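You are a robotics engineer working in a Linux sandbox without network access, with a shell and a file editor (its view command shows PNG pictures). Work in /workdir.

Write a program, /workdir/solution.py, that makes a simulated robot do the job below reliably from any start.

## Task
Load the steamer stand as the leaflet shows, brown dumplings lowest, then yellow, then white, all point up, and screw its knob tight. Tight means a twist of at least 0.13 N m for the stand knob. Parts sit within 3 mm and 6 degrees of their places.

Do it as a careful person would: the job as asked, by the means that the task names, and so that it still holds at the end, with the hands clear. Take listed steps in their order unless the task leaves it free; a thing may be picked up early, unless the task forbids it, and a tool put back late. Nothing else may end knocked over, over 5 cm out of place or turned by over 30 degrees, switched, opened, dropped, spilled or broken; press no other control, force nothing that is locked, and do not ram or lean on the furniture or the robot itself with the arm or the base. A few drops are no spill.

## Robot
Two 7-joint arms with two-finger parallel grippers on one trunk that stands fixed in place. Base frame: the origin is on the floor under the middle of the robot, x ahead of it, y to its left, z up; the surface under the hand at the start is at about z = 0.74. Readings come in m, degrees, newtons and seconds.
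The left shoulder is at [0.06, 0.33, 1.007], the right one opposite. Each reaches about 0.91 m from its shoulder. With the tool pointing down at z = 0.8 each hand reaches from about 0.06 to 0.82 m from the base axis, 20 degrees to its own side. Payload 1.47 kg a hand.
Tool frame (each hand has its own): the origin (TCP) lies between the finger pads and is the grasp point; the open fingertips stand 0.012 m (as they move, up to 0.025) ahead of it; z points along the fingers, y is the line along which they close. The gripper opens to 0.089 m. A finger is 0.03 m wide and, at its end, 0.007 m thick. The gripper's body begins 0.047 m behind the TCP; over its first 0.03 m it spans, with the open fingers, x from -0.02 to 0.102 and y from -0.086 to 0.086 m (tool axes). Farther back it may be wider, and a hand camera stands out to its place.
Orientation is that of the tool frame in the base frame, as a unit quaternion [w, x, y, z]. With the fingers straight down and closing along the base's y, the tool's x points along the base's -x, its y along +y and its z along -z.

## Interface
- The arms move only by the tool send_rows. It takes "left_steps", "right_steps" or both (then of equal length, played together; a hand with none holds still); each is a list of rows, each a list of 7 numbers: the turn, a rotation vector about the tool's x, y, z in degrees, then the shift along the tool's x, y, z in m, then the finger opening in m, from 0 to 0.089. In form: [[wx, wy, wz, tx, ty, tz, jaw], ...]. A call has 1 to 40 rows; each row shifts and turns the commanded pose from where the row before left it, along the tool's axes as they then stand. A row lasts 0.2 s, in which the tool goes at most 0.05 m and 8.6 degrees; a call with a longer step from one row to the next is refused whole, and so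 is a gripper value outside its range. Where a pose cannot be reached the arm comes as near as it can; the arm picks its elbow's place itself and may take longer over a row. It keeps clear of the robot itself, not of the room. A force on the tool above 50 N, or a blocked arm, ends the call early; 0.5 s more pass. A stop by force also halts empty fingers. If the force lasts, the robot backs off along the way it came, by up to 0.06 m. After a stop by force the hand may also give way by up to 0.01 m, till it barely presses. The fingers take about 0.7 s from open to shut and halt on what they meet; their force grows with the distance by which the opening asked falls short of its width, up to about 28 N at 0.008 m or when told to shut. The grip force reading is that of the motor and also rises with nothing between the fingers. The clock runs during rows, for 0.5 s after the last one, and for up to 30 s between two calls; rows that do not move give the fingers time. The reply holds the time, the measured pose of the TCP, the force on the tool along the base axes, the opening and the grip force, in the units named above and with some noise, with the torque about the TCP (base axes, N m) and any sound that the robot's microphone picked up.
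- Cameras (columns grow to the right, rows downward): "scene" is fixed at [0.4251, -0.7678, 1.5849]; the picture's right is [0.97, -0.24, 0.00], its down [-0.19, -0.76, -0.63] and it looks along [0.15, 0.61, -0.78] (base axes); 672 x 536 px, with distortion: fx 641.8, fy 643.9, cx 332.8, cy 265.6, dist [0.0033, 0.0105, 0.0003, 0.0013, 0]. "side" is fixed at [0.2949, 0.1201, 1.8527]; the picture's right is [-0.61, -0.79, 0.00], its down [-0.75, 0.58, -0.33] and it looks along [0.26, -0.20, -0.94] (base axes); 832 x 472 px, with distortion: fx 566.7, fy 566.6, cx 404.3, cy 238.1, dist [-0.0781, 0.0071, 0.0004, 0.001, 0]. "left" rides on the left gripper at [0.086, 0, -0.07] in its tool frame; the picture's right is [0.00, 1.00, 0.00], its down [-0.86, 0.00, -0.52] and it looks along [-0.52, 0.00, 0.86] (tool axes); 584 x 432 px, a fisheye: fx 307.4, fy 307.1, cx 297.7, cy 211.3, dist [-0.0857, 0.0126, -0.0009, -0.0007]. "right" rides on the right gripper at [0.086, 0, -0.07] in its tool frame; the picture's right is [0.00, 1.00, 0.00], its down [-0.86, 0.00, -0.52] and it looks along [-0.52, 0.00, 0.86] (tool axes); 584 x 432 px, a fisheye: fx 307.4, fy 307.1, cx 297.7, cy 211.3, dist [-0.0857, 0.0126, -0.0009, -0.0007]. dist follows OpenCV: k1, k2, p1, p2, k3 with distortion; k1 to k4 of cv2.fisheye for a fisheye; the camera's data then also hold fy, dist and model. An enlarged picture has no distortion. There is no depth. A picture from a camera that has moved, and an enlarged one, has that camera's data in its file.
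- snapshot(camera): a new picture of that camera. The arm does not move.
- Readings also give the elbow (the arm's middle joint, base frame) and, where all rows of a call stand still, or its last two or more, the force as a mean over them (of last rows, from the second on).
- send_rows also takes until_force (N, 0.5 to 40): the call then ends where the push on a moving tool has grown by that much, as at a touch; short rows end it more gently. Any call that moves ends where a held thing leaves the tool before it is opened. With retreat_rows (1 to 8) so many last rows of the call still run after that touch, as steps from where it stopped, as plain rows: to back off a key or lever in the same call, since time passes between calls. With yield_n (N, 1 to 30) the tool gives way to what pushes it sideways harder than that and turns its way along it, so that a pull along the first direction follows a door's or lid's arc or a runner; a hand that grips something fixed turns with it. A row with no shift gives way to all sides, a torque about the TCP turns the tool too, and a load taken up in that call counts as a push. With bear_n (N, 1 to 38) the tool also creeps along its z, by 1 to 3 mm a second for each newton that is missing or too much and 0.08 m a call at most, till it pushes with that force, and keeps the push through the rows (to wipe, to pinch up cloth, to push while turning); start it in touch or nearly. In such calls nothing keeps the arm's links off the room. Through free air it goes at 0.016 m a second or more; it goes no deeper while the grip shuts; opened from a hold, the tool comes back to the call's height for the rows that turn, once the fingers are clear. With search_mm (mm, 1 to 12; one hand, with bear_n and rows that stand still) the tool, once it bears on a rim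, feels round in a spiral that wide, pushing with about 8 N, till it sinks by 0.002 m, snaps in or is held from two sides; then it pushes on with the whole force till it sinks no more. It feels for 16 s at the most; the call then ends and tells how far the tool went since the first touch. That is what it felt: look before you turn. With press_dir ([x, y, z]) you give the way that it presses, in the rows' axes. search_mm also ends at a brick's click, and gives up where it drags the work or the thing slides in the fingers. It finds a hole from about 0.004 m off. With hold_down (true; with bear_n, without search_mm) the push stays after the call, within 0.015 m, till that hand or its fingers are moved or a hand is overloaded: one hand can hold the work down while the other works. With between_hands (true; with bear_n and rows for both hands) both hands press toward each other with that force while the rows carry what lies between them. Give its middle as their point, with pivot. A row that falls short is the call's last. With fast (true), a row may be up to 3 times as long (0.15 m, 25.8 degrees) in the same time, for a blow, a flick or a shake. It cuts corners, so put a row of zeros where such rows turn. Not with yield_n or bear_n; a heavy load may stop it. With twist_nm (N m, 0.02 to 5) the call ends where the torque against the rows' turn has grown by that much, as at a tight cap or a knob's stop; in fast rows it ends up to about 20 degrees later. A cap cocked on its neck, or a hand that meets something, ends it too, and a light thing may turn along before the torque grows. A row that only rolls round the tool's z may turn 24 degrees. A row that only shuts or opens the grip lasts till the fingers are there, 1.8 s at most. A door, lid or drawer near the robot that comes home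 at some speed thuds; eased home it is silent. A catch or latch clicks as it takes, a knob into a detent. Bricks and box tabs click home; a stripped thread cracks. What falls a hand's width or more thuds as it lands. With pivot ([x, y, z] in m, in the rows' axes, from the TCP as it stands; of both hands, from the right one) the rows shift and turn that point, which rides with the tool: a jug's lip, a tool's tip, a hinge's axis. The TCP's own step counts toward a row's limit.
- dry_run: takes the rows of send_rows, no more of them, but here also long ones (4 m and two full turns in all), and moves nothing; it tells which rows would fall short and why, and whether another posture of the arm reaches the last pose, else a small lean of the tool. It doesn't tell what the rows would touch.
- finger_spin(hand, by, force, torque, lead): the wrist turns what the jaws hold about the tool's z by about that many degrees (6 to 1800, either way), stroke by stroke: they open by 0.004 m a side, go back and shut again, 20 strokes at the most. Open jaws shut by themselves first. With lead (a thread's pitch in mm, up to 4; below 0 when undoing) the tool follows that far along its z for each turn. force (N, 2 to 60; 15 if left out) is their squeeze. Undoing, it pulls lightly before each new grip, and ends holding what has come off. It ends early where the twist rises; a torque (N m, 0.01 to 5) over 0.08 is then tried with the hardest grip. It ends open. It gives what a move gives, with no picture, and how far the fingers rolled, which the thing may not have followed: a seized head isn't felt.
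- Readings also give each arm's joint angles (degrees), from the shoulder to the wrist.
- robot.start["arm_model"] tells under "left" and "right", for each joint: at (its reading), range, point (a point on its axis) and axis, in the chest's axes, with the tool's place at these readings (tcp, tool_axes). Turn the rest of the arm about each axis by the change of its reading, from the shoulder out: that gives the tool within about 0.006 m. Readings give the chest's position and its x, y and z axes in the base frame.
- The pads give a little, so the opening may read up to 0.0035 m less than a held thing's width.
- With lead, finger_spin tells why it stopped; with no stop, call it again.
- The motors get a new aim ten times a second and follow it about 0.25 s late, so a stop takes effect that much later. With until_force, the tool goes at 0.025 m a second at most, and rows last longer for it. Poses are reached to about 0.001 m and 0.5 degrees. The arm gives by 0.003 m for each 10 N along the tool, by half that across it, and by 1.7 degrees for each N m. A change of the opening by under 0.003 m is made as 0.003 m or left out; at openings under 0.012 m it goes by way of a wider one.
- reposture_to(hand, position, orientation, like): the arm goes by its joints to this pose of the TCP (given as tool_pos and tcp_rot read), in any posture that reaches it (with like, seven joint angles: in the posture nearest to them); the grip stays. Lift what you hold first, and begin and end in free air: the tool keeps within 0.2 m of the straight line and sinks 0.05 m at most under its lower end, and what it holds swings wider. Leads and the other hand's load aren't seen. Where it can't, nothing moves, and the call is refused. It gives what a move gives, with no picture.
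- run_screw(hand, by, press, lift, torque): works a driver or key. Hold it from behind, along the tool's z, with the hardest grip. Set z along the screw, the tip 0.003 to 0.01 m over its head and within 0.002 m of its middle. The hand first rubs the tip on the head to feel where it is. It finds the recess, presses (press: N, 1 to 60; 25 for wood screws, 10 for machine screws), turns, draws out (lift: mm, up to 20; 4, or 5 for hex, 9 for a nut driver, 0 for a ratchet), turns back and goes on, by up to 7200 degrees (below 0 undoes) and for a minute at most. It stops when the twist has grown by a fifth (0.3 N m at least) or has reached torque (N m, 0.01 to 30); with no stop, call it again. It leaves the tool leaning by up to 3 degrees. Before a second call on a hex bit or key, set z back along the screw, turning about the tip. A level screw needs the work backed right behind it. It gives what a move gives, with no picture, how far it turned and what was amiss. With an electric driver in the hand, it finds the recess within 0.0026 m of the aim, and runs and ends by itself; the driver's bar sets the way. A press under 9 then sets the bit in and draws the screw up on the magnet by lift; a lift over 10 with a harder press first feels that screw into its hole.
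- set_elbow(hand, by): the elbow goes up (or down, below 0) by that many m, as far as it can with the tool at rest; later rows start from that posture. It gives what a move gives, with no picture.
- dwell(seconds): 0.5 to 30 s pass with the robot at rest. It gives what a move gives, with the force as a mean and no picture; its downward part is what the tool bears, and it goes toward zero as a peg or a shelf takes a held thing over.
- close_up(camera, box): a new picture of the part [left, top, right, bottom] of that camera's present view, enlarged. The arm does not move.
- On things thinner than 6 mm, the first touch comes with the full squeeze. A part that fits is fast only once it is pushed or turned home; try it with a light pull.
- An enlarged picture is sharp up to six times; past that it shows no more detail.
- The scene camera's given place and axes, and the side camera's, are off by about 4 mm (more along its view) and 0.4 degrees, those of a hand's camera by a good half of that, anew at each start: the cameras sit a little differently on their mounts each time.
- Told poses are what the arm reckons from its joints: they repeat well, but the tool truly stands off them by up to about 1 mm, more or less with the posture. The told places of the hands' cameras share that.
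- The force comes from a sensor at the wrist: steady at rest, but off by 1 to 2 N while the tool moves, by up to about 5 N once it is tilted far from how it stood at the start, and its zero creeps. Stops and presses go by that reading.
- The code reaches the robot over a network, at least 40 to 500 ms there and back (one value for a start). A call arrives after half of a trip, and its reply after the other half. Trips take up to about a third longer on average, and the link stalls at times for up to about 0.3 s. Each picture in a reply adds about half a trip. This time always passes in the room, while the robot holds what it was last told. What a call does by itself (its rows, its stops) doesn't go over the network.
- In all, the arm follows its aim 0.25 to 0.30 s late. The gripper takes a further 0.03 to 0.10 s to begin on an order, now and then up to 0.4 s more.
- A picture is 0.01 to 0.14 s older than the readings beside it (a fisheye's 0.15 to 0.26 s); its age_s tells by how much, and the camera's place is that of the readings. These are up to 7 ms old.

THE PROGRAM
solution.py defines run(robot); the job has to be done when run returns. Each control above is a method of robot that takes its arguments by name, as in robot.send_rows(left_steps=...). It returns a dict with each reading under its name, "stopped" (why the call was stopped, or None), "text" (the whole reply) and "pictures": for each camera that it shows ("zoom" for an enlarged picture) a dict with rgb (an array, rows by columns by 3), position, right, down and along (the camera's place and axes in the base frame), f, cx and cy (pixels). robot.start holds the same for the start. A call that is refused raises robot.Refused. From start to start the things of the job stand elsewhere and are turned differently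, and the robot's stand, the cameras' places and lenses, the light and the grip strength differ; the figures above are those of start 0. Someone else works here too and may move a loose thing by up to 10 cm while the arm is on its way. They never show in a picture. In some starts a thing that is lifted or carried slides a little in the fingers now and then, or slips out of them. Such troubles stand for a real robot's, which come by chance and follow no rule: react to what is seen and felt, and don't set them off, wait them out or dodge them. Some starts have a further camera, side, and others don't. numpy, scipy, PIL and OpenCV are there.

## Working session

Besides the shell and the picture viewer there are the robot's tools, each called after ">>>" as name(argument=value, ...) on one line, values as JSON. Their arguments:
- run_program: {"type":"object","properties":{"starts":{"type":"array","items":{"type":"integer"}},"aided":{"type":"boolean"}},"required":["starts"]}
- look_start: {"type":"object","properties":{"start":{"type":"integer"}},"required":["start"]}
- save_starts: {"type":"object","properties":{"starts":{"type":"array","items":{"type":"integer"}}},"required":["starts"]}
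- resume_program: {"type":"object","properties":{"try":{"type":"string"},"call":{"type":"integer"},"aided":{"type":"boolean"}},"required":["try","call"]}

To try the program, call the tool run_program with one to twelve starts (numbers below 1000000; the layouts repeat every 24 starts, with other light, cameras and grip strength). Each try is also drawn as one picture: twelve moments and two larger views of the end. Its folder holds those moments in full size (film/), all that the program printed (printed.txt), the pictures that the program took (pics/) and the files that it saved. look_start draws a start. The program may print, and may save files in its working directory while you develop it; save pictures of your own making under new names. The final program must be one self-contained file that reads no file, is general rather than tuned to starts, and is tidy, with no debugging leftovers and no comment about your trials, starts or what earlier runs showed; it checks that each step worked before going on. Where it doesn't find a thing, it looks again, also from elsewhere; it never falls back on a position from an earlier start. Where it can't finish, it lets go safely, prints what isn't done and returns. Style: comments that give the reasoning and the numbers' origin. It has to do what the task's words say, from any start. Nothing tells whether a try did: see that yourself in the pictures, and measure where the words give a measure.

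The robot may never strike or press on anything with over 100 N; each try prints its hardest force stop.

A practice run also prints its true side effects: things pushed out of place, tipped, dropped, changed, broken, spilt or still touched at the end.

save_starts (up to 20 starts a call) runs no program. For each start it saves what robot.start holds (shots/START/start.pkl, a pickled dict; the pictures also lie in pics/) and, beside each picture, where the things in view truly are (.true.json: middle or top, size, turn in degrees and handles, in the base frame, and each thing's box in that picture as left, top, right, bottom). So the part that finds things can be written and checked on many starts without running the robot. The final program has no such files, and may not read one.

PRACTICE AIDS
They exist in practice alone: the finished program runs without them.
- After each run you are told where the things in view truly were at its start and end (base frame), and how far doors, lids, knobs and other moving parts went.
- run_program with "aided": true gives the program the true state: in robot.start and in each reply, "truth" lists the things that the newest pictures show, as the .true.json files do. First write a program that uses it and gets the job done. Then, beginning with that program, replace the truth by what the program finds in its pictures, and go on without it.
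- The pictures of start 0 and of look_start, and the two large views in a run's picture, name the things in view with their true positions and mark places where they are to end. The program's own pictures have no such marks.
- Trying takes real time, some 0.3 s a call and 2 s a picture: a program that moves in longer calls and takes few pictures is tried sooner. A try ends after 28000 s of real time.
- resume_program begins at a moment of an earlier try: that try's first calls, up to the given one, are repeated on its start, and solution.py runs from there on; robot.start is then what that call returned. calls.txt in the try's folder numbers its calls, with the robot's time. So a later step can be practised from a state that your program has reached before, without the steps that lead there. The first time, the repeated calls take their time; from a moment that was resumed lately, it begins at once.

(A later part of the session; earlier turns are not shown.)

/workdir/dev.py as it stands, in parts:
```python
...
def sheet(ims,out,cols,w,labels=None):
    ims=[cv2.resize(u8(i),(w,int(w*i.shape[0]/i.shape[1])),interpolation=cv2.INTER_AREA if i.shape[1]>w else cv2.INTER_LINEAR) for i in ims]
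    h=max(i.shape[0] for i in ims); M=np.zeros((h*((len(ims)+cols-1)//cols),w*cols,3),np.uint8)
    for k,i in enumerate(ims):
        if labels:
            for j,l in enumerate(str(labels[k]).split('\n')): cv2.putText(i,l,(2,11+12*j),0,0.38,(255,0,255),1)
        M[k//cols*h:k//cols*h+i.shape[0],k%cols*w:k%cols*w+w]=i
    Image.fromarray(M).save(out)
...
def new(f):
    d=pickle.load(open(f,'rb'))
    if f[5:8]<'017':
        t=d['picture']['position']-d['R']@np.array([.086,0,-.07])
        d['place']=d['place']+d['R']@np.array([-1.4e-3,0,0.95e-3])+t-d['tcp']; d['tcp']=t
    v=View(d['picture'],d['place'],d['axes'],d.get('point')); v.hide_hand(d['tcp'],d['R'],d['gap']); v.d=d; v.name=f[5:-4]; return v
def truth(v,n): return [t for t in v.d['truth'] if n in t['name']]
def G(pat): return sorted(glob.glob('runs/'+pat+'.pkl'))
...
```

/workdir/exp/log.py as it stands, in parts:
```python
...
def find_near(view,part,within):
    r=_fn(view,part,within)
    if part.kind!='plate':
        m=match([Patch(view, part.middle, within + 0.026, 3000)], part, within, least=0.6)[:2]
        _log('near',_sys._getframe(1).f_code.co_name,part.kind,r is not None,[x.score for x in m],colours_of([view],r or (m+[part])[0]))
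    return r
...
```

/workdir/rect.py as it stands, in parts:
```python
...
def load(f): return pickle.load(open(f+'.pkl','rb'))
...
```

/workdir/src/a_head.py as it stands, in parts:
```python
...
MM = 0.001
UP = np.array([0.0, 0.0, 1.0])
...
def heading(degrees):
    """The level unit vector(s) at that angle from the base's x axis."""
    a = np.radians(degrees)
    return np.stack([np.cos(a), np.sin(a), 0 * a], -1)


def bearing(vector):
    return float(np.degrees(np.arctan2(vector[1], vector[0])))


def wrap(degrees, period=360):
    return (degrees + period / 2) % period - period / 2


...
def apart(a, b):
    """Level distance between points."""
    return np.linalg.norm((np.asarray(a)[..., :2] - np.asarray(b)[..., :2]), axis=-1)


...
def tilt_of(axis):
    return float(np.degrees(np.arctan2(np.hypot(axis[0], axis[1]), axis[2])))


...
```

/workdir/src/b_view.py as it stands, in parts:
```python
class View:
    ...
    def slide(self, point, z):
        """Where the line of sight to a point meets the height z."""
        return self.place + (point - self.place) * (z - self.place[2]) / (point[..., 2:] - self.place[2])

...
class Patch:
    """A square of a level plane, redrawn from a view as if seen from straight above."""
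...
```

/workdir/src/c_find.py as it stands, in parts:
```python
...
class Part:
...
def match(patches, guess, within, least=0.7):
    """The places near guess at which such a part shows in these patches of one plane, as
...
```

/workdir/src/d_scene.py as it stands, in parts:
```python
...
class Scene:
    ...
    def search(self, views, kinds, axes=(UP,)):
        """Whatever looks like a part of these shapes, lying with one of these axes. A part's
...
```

View /workdir/o.png

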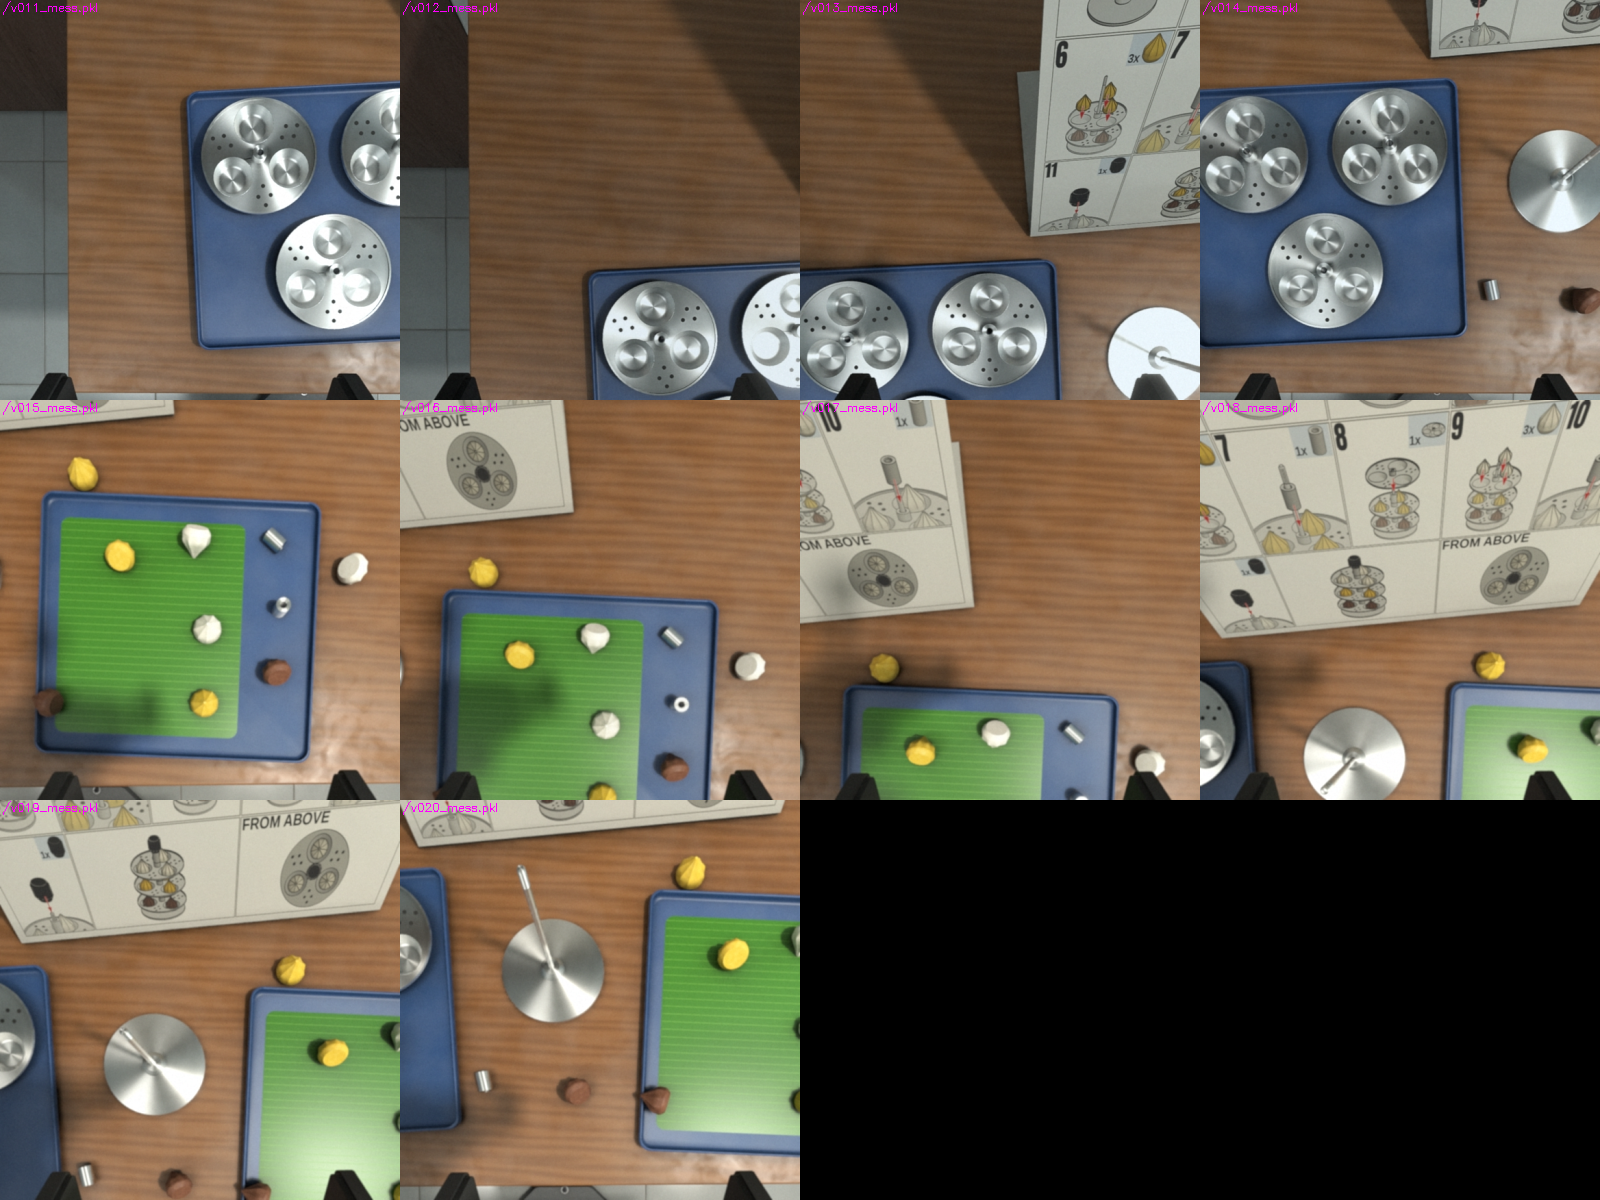

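```bash
cd /workdir; python3 - <<'E'
from dev import *
st=pickle.load(open('shots/0/start.pkl','rb'))
for h in('left','right'):
    m=st['arm_model'][h]; print(h,{k:np.round(np.array(v,float),3).tolist() for k,v in m.items() if h=='right' or k in('axis','range','tool_axes')})
for s,rng in(('24',range(40,53)),('24',range(72,76)),('25',range(14,21)),('28',range(20,26)),('28',range(55,61))):
    for n in rng:
        for f in G(f'033_start{s}/v{n:03d}*'):
            if 'see_load' in f: continue
            d=pickle.load(open(f,'rb')); print(s,f.split('/')[-1][:-4],d['side'][0],np.round(d['tcp'],2),round(bearing(d['R'][:,1])+90),np.round(d['read'][d['side']+'_joint angles']).astype(int).tolist())
V=[new(f) for f in G('033_start27/v0[2-8]*add_dumpling')]
sheet([v.rgb for v in V[:8]],'o2.png',4,300,[v.name for v in V])
E
```

```text
left {'range': [[-175.0, 175.0], [-116.0, 118.0], [-175.0, 175.0], [-3.0, 181.0], [-175.0, 175.0], [-95.0, 178.0], [-175.0, 175.0]], 'axis': [[0.0, 0.0, -1.0], [0.559, 0.829, 0.0], [0.081, -0.054, -0.995], [0.67, 0.742, 0.014], [-0.737, 0.663, 0.131], [0.669, 0.744, 0.0], [0.0, -0.0, 1.0]], 'tool_axes': [[-1.0, -0.001, 0.0], [-0.001, 1.0, 0.0], [-0.0, 0.0, -1.0]]}
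right {'at': [-73.14, -34.98, 56.5, 116.77, 28.62, 85.0, 155.15], 'range': [[-175.0, 175.0], [-116.0, 118.0], [-175.0, 175.0], [-3.0, 181.0], [-175.0, 175.0], [-95.0, 178.0], [-175.0, 175.0]], 'point': [[0.06, -0.33, 0.0], [0.06, -0.33, 0.0], [0.011, -0.169, 0.24], [0.06, -0.179, 0.257], [0.391, -0.291, 0.295], [0.391, -0.291, 0.295], [0.46, -0.323, 0.198]], 'axis': [[0.0, 0.0, 1.0], [0.957, 0.29, 0.0], [-0.166, 0.549, 0.819], [0.33, 0.814, -0.478], [0.904, -0.418, -0.086], [0.419, 0.908, -0.001], [0.0, -0.001, -1.0]], 'slides': [0.0, 0.0, 0.0, 0.0, 0.0, 0.0, 0.0], 'tcp': [0.46, -0.323, 0.048], 'tool_axes': [[-1.0, -0.001, -0.0], [-0.001, 1.0, -0.001], [0.0, -0.001, -1.0]]}
24 v040_fetch r [ 0.52 -0.45  0.82] -14 [8, 17, -25, 157, -9, -38, 12]
24 v042_thread r [ 0.62 -0.08  0.95] 24 [28, 11, -4, 130, 2, -6, -1]
24 v043_fetch l [0.47 0.21 0.83] -5 [-28, 23, 61, 161, 44, -51, -27]
24 v045_thread l [ 0.58 -0.    0.96] -42 [-16, 16, 47, 127, -20, -2, 3]
24 v046_fetch r [ 0.57 -0.23  0.82] 11 [3, 22, 10, 148, 6, -34, -7]
24 v048_see_stack r [ 0.69 -0.14  0.87] 102 [-36, 83, 85, 69, -38, 74, -76]
24 v049_add_dumpling r [ 0.68 -0.09  0.87] 102 [-33, 83, 84, 73, -39, 69, -72]
24 v050_see_stack r [ 0.69 -0.14  0.87] 102 [-35, 83, 85, 68, -39, 74, -76]
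24 v051_fetch r [ 0.48 -0.37  0.82] 26 [81, -40, -100, 163, 7, -20, -66]
24 v052_survey l [0.45 0.36 1.01] 0 [-2, -38, -4, 155, 0, 33, -5]
24 v072_survey r [ 0.55 -0.12  1.01] 0 [15, -6, 11, 127, -20, 34, 40]
24 v073_survey r [ 0.44 -0.12  1.01] 0 [20, -26, 14, 144, -17, 37, 45]
24 v074_fetch r [ 0.48 -0.37  0.82] 25 [88, -30, -118, 162, -36, -23, -28]
24 v075_survey l [0.45 0.36 1.01] 0 [-1, -38, -4, 155, 0, 33, -5]
25 v014_fetch r [ 0.64 -0.13  0.82] 19 [-142, -34, 153, 126, -31, -26, 36]
25 v016_see_stack r [0.58 0.13 0.83] -44 [-99, -78, 116, 54, 18, 71, 89]
25 v017_add_dumpling r [0.62 0.09 0.83] -44 [-102, -78, 114, 56, 20, 67, 85]
25 v018_see_stack r [0.59 0.13 0.83] -44 [-100, -79, 114, 51, 20, 73, 89]
25 v019_fetch r [ 0.57 -0.15  0.82] 9 [-119, -29, 138, 144, -6, -30, 29]
25 v020_survey l [0.45 0.36 1.01] 0 [-2, -38, -4, 155, 0, 33, -6]
28 v021_see_stack r [0.55 0.18 0.83] -23 [-90, -71, 121, 70, 12, 51, 80]
28 v022_add_dumpling r [0.6  0.17 0.83] -23 [-96, -72, 123, 65, 12, 50, 77]
28 v023_see_stack r [0.55 0.19 0.83] -23 [-89, -71, 121, 70, 12, 51, 80]
28 v024_fetch r [ 0.48 -0.03  0.82] 45 [164, -29, -129, 149, 11, -33, -35]
28 v056_thread r [0.59 0.11 0.95] 40 [1, 29, 38, 106, -66, 10, 51]
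28 v057_fetch l [0.48 0.42 0.83] 0 [32, 22, -62, 162, -44, -51, 27]
28 v059_thread l [0.53 0.15 0.96] -19 [17, -8, -7, 146, -63, -6, 56]
28 v060_fetch r [ 0.63 -0.06  0.82] 26 [-141, -35, 158, 123, -29, -24, 33]
```

View /workdir/o2.png

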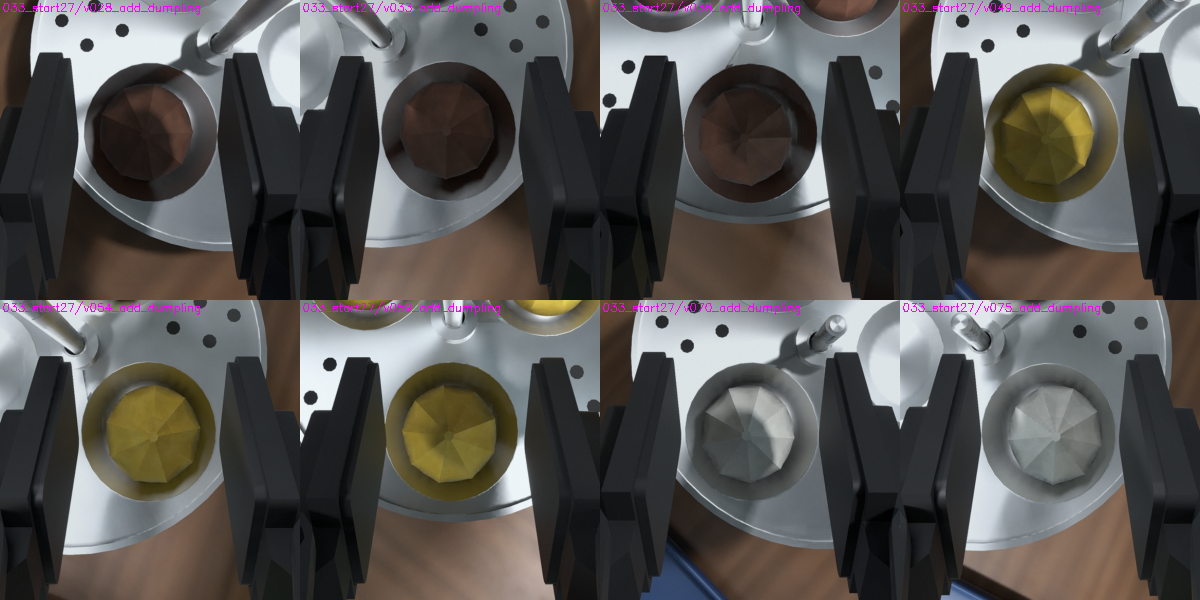

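```bash
cd /workdir
cat > t24.py <<'E'
from dev import *
import re,collections
D=collections.defaultdict(list)
for f in glob.glob('runs/033*/log.txt'):
    for l in open(f):
        m=re.search(r'near (\w+) (\w+) (\w+) \[([^\]]*)\] \[([^\]]*)\]',l)
        if m and m[4] and float(m[4].split()[0])>.2: D[m[2],m[1]].append([float(m[4].split()[0])]+[float(x) for x in m[5].split()])
for k in sorted(D): X=np.array(D[k]); print(k,len(X),np.round(X.min(0),2),np.round(X.max(0),2))
out=pickle.load(open('t21.pkl','rb')); R=[]
for name,(found,T,b,st) in out.items():
    for t in T:
        if 'brown' in t['name']:
            R.append([max([f[2] for f in found if f[0]==k and apart(f[1],t['centre'])<.012]+[0]) for k in('white','knob')]+[t['tilt']])
R=np.array(R); print('dumpling minus knob score on browns',np.round(np.percentile((R[:,0]-R[:,1])[R[:,2]<5],[0,5,20,50]),2),np.round((R[:,0]-R[:,1])[R[:,2]>5],2))
def point(view, band, within=0.012,hp=5,clip=.1,r0=2.5,r1=11):
    patch = Patch(view, band, within + 0.012, 5000)
    grey = np.log(cv2.GaussianBlur(patch.rgb.mean(2), (0, 0), 0.8) + 10)
    grey = grey-cv2.GaussianBlur(grey,(0,0),hp)
    body = np.float32(apart(patch.points, band) < 0.0135) * patch.free
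    steps = np.arange(-within, within, 0.4 * MM)
    tries = np.stack(np.meshgrid(steps, steps), -1).reshape(-1, 1, 2)
    total, count = 0, 0
    for radius in np.arange(r0, r1, 0.5) * MM:
        where = np.float32((tries + radius * heading(np.arange(0, 365, 5))[:, :2]) * patch.scale + patch.half)
        inside = cv2.remap(body, where, None, cv2.INTER_LINEAR); inside = inside[:, 1:] * inside[:, :-1]
        total += inside * np.clip(np.diff(cv2.remap(grey, where, None, cv2.INTER_LINEAR), axis=1), -clip, clip); count += inside
    s=((total / (count + 4)) ** 2).sum(1)
    return band + np.r_[tries[s.argmax(), 0], 0], s.max()/np.percentile(s,90)
S=[]
for f in G('033_start*/v*add_dumpling')+G('033_start*/v*see_load')+G('033_start2[45]/v*fetch')+G('031_start*/v*hover'):
    v=new(f)
    if not v.d['truth']: continue
    t=min(v.d['truth'],key=lambda t:np.linalg.norm(t['centre']-v.aim))
    if np.linalg.norm(t['centre']-v.aim)>.012 or 'dump' not in t['name']: continue
    g=Part(t['name'].split()[0],t['centre']-.0157*UP); m=match([Patch(v,g.middle,.04,3000)],g,.012,.6)[0]; S.append((v,m,t['tilt'],f[-9:-4]))
for kw in (dict(hp=3,clip=.05),dict(hp=3,clip=.02),dict(hp=2,clip=.02),dict(hp=5,clip=.03)):
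    R=collections.defaultdict(list)
    for v,m,tl,tag in S:
        band=m.foot+.006*UP; p,c=point(v,band,**kw); R[tl>20,tag].append((apart(v.slide(p,band[2]+.0255),band)*1e3,c))
    print(kw)
    for k in sorted(R): X=np.array(R[k]); print('  ',k,len(X),np.round(np.sort(X[:,0])[-4:] if not k[0] else np.sort(X[:,0])[:4],1),np.round(np.percentile(X[:,1],[0,10,50,100]),1))
E
python3 t24.py
```

```text
('brown', 'add_dumpling') 12 [0.36 0.21 0.11 0.36 0.49] [0.53 0.46 0.34 0.68 0.91]
('brown', 'fetch') 16 [0.25 0.21 0.15 0.41 0.53] [0.76 0.46 0.4  0.75 0.87]
('brown', 'see_load') 14 [0.37 0.26 0.13 0.21 0.61] [0.56 0.54 0.38 0.45 1.25]
('knob', 'fetch') 3 [ 0.48 -0.06 -0.04  0.25  0.3 ] [0.55 0.16 0.15 0.28 0.66]
('knob', 'see_load') 4 [ 0.41 -0.06 -0.06  0.24  0.33] [0.43 0.15 0.15 0.33 0.44]
('knob', 'tighten') 3 [ 0.41 -0.1  -0.05  0.12  0.14] [ 0.43 -0.02  0.07  0.13  0.14]
('sleeve', 'fetch') 17 [ 0.67 -0.11 -0.05  0.12  1.31] [0.78 0.1  0.12 0.34 2.4 ]
('sleeve', 'see_load') 17 [ 0.28 -0.08 -0.    0.86  1.46] [0.39 0.35 0.44 1.28 2.1 ]
('white', 'add_dumpling') 9 [ 0.47 -0.08 -0.    0.87  1.21] [0.61 0.14 0.17 1.17 2.1 ]
('white', 'fetch') 10 [ 0.74 -0.09  0.02  1.06  1.35] [0.87 0.15 0.2  1.42 2.  ]
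('white', 'see_load') 10 [ 0.28 -0.05  0.01  0.46  1.31] [0.45 0.18 0.19 0.84 2.6 ]
('yellow', 'add_dumpling') 12 [0.49 0.09 0.76 0.63 1.03] [0.67 0.32 1.   1.02 1.62]
('yellow', 'empty_hands') 2 [0.2  0.15 0.32 0.93 1.84] [0.5  0.4  0.88 1.66 1.97]
('yellow', 'fetch') 17 [0.75 0.06 0.8  0.73 0.93] [0.86 0.34 1.04 1.36 1.56]
('yellow', 'see_load') 12 [0.27 0.13 0.82 0.36 0.96] [0.52 0.35 1.08 0.8  2.2 ]
dumpling minus knob score on browns [0.07 0.1  0.12 0.18] [ 0.01  0.06  0.06  0.1   0.05 -0.01  0.01  0.12  0.09]
{'hp': 3, 'clip': 0.05}
   (False, '_load') 36 [0.7 0.7 1.3 1.7] [2.7 3.  3.5 4.3]
   (False, 'fetch') 20 [0.3 0.4 0.4 0.4] [3.6 3.9 4.4 5.5]
   (False, 'pling') 33 [0.6 0.7 0.9 4. ] [1.7 2.9 4.1 5.1]
   (True, 'hover') 18 [1.3 2.2 4.  4.9] [1.4 1.7 2.3 4.7]
{'hp': 3, 'clip': 0.02}
   (False, '_load') 36 [0.7 0.7 1.  1.7] [2.4 2.7 3.1 3.7]
   (False, 'fetch') 20 [0.4 0.4 0.5 0.6] [2.9 3.3 3.8 4.3]
   (False, 'pling') 33 [0.6 0.6 0.7 4. ] [1.6 2.6 3.3 4.5]
   (True, 'hover') 18 [1.3 2.2 5.  6.1] [1.4 1.6 1.9 3.1]
{'hp': 2, 'clip': 0.02}
   (False, '_load') 36 [0.7 0.7 1.  1.5] [2.6 3.  3.4 4.2]
   (False, 'fetch') 20 [0.4 0.4 0.4 0.6] [3.  3.2 4.1 5.2]
   (False, 'pling') 33 [0.5 0.5 0.9 4. ] [1.6 2.9 3.9 4.8]
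   (True, 'hover') 18 [1.3 2.2 4.8 4.9] [1.4 1.7 2.3 3.7]
{'hp': 5, 'clip': 0.03}
   (False, '_load') 36 [0.6 0.7 1.3 1.5] [2.2 2.5 2.7 3.6]
   (False, 'fetch') 20 [0.4 0.4 0.5 0.6] [3.3 3.5 3.8 4.4]
   (False, 'pling') 33 [0.7 0.8 0.8 1. ] [1.8 2.3 3.4 4.6]
   (True, 'hover') 18 [1.2 1.3 2.2 5. ] [1.3 1.5 1.8 2.8]
```

```bash
cd /workdir; for s in 24 28; do grep -h " stack \| cup \| down \| seat " runs/033_start$s/log.txt | awk '{ if($4=="stack") printf "(%s %s %s) ", substr($5,4),$6,$8; else if($4=="cup") printf "\ncup%s ",$6; else if($4=="seat") printf "\nSEAT %s ",$5; else printf "down%s,%s,%s f%s ",$5,$6,$7,$9 }'; echo; done; grep -h " gripped " runs/033*/log.txt | awk '$8>0.025 && $9<20 {printf "%s/%s ",$8*1000,$9}'; echo;  grep -h " load .*<[byw]" runs/033*/log.txt | awk '{printf "%s ",$6}'; grep -h STOPPED runs/033*/log.txt | cut -d' ' -f4-20 | sort | uniq -c | cut -c1-150
```

```text
SEAT -0.0003 
cup-85.0 (6472 -0.0644 -154.7) down[0.0001,-0.0004,-0.0003] f1.2000 (6470 -0.0643 -154.7) 
cup80.0 (6459 -0.0635 -154.6) down[0.0000,0.0002,0.0003] f2.0 (6459 -0.0634 -154.5) 
cup0.0000 (6467 -0.0640 -154.7) down[-0.0002,-0.0004,0.0004] f1.8000 (6466 -0.0637 -154.7) 
SEAT 0.0000 
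SEAT -0.0001 
cup80.0 (6465 -0.0625 -150.1) down[0.0006,0.0002,-0.0003] f2.5 (6462 -0.0624 -150.2) 
cup-80.0 
cup-80.0 
cup-80.0 (6473 -0.0634 -150.3) down[-0.0002,-0.0004,0.0001] f1.7000 (6474 -0.0635 -150.2) 
cup0.0000 (6469 -0.0625 -149.8) down[-0.0007,0.0005,0.0003] f2.2 (6470 -0.0626 -149.8) 
SEAT 0.0004 
SEAT -0.0014 
SEAT -0.0014 
cup85.0 (6461 -0.0610 -149.1) down[-0.0003,0.0002,-0.0005] f1.6000 (6458 -0.0607 -149.0) 
cup-80.0 (6471 -0.0623 -149.3) down[0.0001,0.0004,0.0003] f2.5 (6468 -0.0618 -149.1) 
cup0.0000 (6464 -0.0617 -149.3) down[0.0001,-0.0002,-0.0008] f1.5000 (6466 -0.0613 -149.3) 
SEAT 0.0006 
SEAT 0.0007 

SEAT -0.0002 
cup65.0 (6116 0.1264 -140.3) down[0.0007,0.0001,0.0004] f1.4000 (6111 0.1269 -140.2) 
cup-65.0 (6102 0.1271 -140.2) down[-0.0004,-0.0004,0.0006] f1.7000 (6104 0.1270 -140.1) 
cup0.0000 (6108 0.1268 -140.1) 
cup0.0000 (6105 0.1269 -140.0) down[-0.0004,-0.0002,-0.0004] f1.6000 (6104 0.1268 -140.3) 
SEAT 0.0005 
SEAT -0.0002 
cup65.0 
cup-65.0 (6116 0.1269 -144.9) down[-0.0005,0.0002,0.0001] f1.7000 (6117 0.1260 -144.9) 
cup60.0 
cup60.0 (6122 0.1261 -144.6) down[-0.0000,-0.0003,-0.0001] f1.4000 (6121 0.1259 -144.7) 
cup0.0000 (6114 0.1262 -144.6) down[0.0001,0.0002,-0.0009] f1.3000 (6115 0.1262 -144.6) 
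SEAT 0.0006 
SEAT -0.0003 
cup-65.0 (6126 0.1276 -147.6) down[-0.0000,-0.0001,0.0005] f1.8000 (6126 0.1271 -147.3) 
cup70.0 (6136 0.1270 -147.2) down[0.0003,-0.0006,0.0003] f1.1000 (6135 0.1270 -147.3) 
cup0.0000 (6132 0.1269 -147.3) 
cup0.0000 (6131 0.1271 -147.3) down[0.0000,0.0002,-0.0003] f1.7000 (6132 0.1269 -147.3) 
SEAT 0.0008 
SEAT 0.0014 
30/1.6000 29.6/2.4 29.6/2.5 29.6/2.2 29.3/2.0 28.3/10.7 29.6/1.7000 30/1.8000 29.6/2.4 29.6/1.6000 29.6/2.6 29.6/1.7000 29.6/1.7000 29.6/2.7 29.6/1.6000 30/1.7000 29.2/2.4 30/2.1 29.2/1.7000 29.6/1.8000 29.9/1.9000 29.6/2.0 29.9/1.9000 29.6/2.0 29.9/1.1000 29.9/2.3 29.9/1.8000 29.6/1.7000 29.9/2.0 29.6/1.3000 29.6/1.9000 29.6/1.6000 29.6/2.3 29.6/1.7000 29.6/1.8000 30.3/2.4 30/1.5000 29.6/2.2 29.6/1.4000 29.6/1.2000 29.6/1.2000 29.6/1.4000 
2.0 2.3 2.4 1.5000 1.4000 1.8000 2.0 2.2 1.7000 1.8000 1.9000 1.3000 2.0 2.1 1.2000 1.4000 1.7000 2.1 1.4000 1.6000 2.1 1.9000 2.0 2.2 1.4000 0.9000 1.1000 1.5000 1.6000 1.3000 0.0000 1.8000 1.7000 2.0 1.8000 1.3000 1.4000       3 STOPPED stopped in row 1 (right hand): the held thing left the tool; the commanded pose is
      1 STOPPED stopped in row 3 (right hand): the torque grew by the amount asked; the commanded pose
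      1 STOPPED stopped in row 5 (right hand): the torque grew by the amount asked; the commanded pose
```

```bash
cd /workdir; python3 - <<'E'
from dev import *
for s in (24,25,27,28):
    F=G(f'033_start{s}/v*')
    for i,f in enumerate(F):
        if 'see_load' not in f: continue
        d=pickle.load(open(f,'rb'))
        if d['load']['kind']!='plate': continue
        v=new(f); L=d['load']; foot=d['tcp']+d['R']@L['foot']; az=bearing(d['R'][:,1])+90
        p=find_near(v,Part('plate',foot),.012)
        t=min(truth(v,'plate'),key=lambda t:np.linalg.norm(t['centre']-foot))
        nx=next(new(g) for g in F[i:] if 'see_stack' in g); st=truth(nx,'stand')[0]['centre']; top=sorted([t for t in truth(nx,'plate') if apart(t['centre'],st)<.01],key=lambda t:t['centre'][2])
        print(s,f[-17:-13],'az %.1f'%az,'believed %.1f seen %.1f truth %.0f'%(wrap(L['cup']+az,120),wrap(p.cup,120),wrap(t['yaw'],120)),'tilt %.1f %d'%(tilt_of(p.axis),t['tilt']),'after',[wrap(t['yaw'],120) for t in top],round(bearing(np.array([.06,-.33])-st[:2])+120,1))
E
grep -h -A4 " load .*<plate" runs/033_start24/log.txt | grep "over\|seat" | cut -c1-120
```

```text
24 v012 az -42.2 believed -35.7 seen -35.8 truth -6 tilt 0.3 0 after [-5.0] -35.6
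24 v044 az -41.9 believed -34.6 seen -34.4 truth -4 tilt 0.5 0 after [-5.0, -1.0] -35.5
24 v099 az -40.0 believed -29.4 seen -28.7 truth 1 tilt 0.4 0 after [-5.0, 0.0, 0.0] -35.4
24 v101 az -41.2 believed -30.0 seen -29.1 truth 1 tilt 0.9 0 after [-5.0, 0.0, 0.0] -35.4
25 v012 az -24.4 believed -26.3 seen -26.2 truth 4 tilt 0.6 0 after [4.0] -26.3
25 v057 az -34.3 believed -26.4 seen -26.3 truth 4 tilt 0.7 0 after [4.0, 7.0] -26.1
27 v012 az -24.2 believed -27.9 seen -27.9 truth 2 tilt 0.9 1 after [1.0] -27.8
27 v044 az -53.6 believed -28.8 seen -28.6 truth 1 tilt 0.2 0 after [2.0, 1.0] -27.7
27 v065 az -7.9 believed -29.1 seen -28.9 truth 1 tilt 1.0 0 after [2.0, 1.0, 2.0] -27.6
28 v012 az -18.8 believed -20.2 seen -24.2 truth 6 tilt 0.0 0 after [10.0] -20.3
28 v058 az -19.2 believed -20.5 seen -20.5 truth 9 tilt 0.3 0 after [10.0, 5.0] -20.3
28 v115 az -18.6 believed -24.7 seen -24.7 truth 5 tilt 0.4 0 after [10.0, 5.0, 3.0] -20.4
59 111s v13 over [0.0006 0.0004 -0.0072] [-0.1454 -0.0146 0.0003]
60 118s v13 seat -0.0003 True [-0.2000 0.1000 0.3000] 0.0160
200 377s v45 over [0.0006 0.0000 -0.0076] [-0.0622 -0.2520 -0.3777]
201 382s v45 seat -0.0001 True [0.0000 -0.5000 0.1000] 0.0156
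482 834s v100 over [0.0002 0.0009 -0.0092] [0.0246 -0.0120 0.0600]
483 839s v100 seat -0.0014 False [0.0000 -0.5000 6.7] 0.0156
490 848s v102 over [-0.0003 0.0002 -0.0074] [-0.3412 -0.2671 -0.0394]
491 852s v102 seat -0.0014 True [0.2000 -0.6000 0.8000] 0.0156
```

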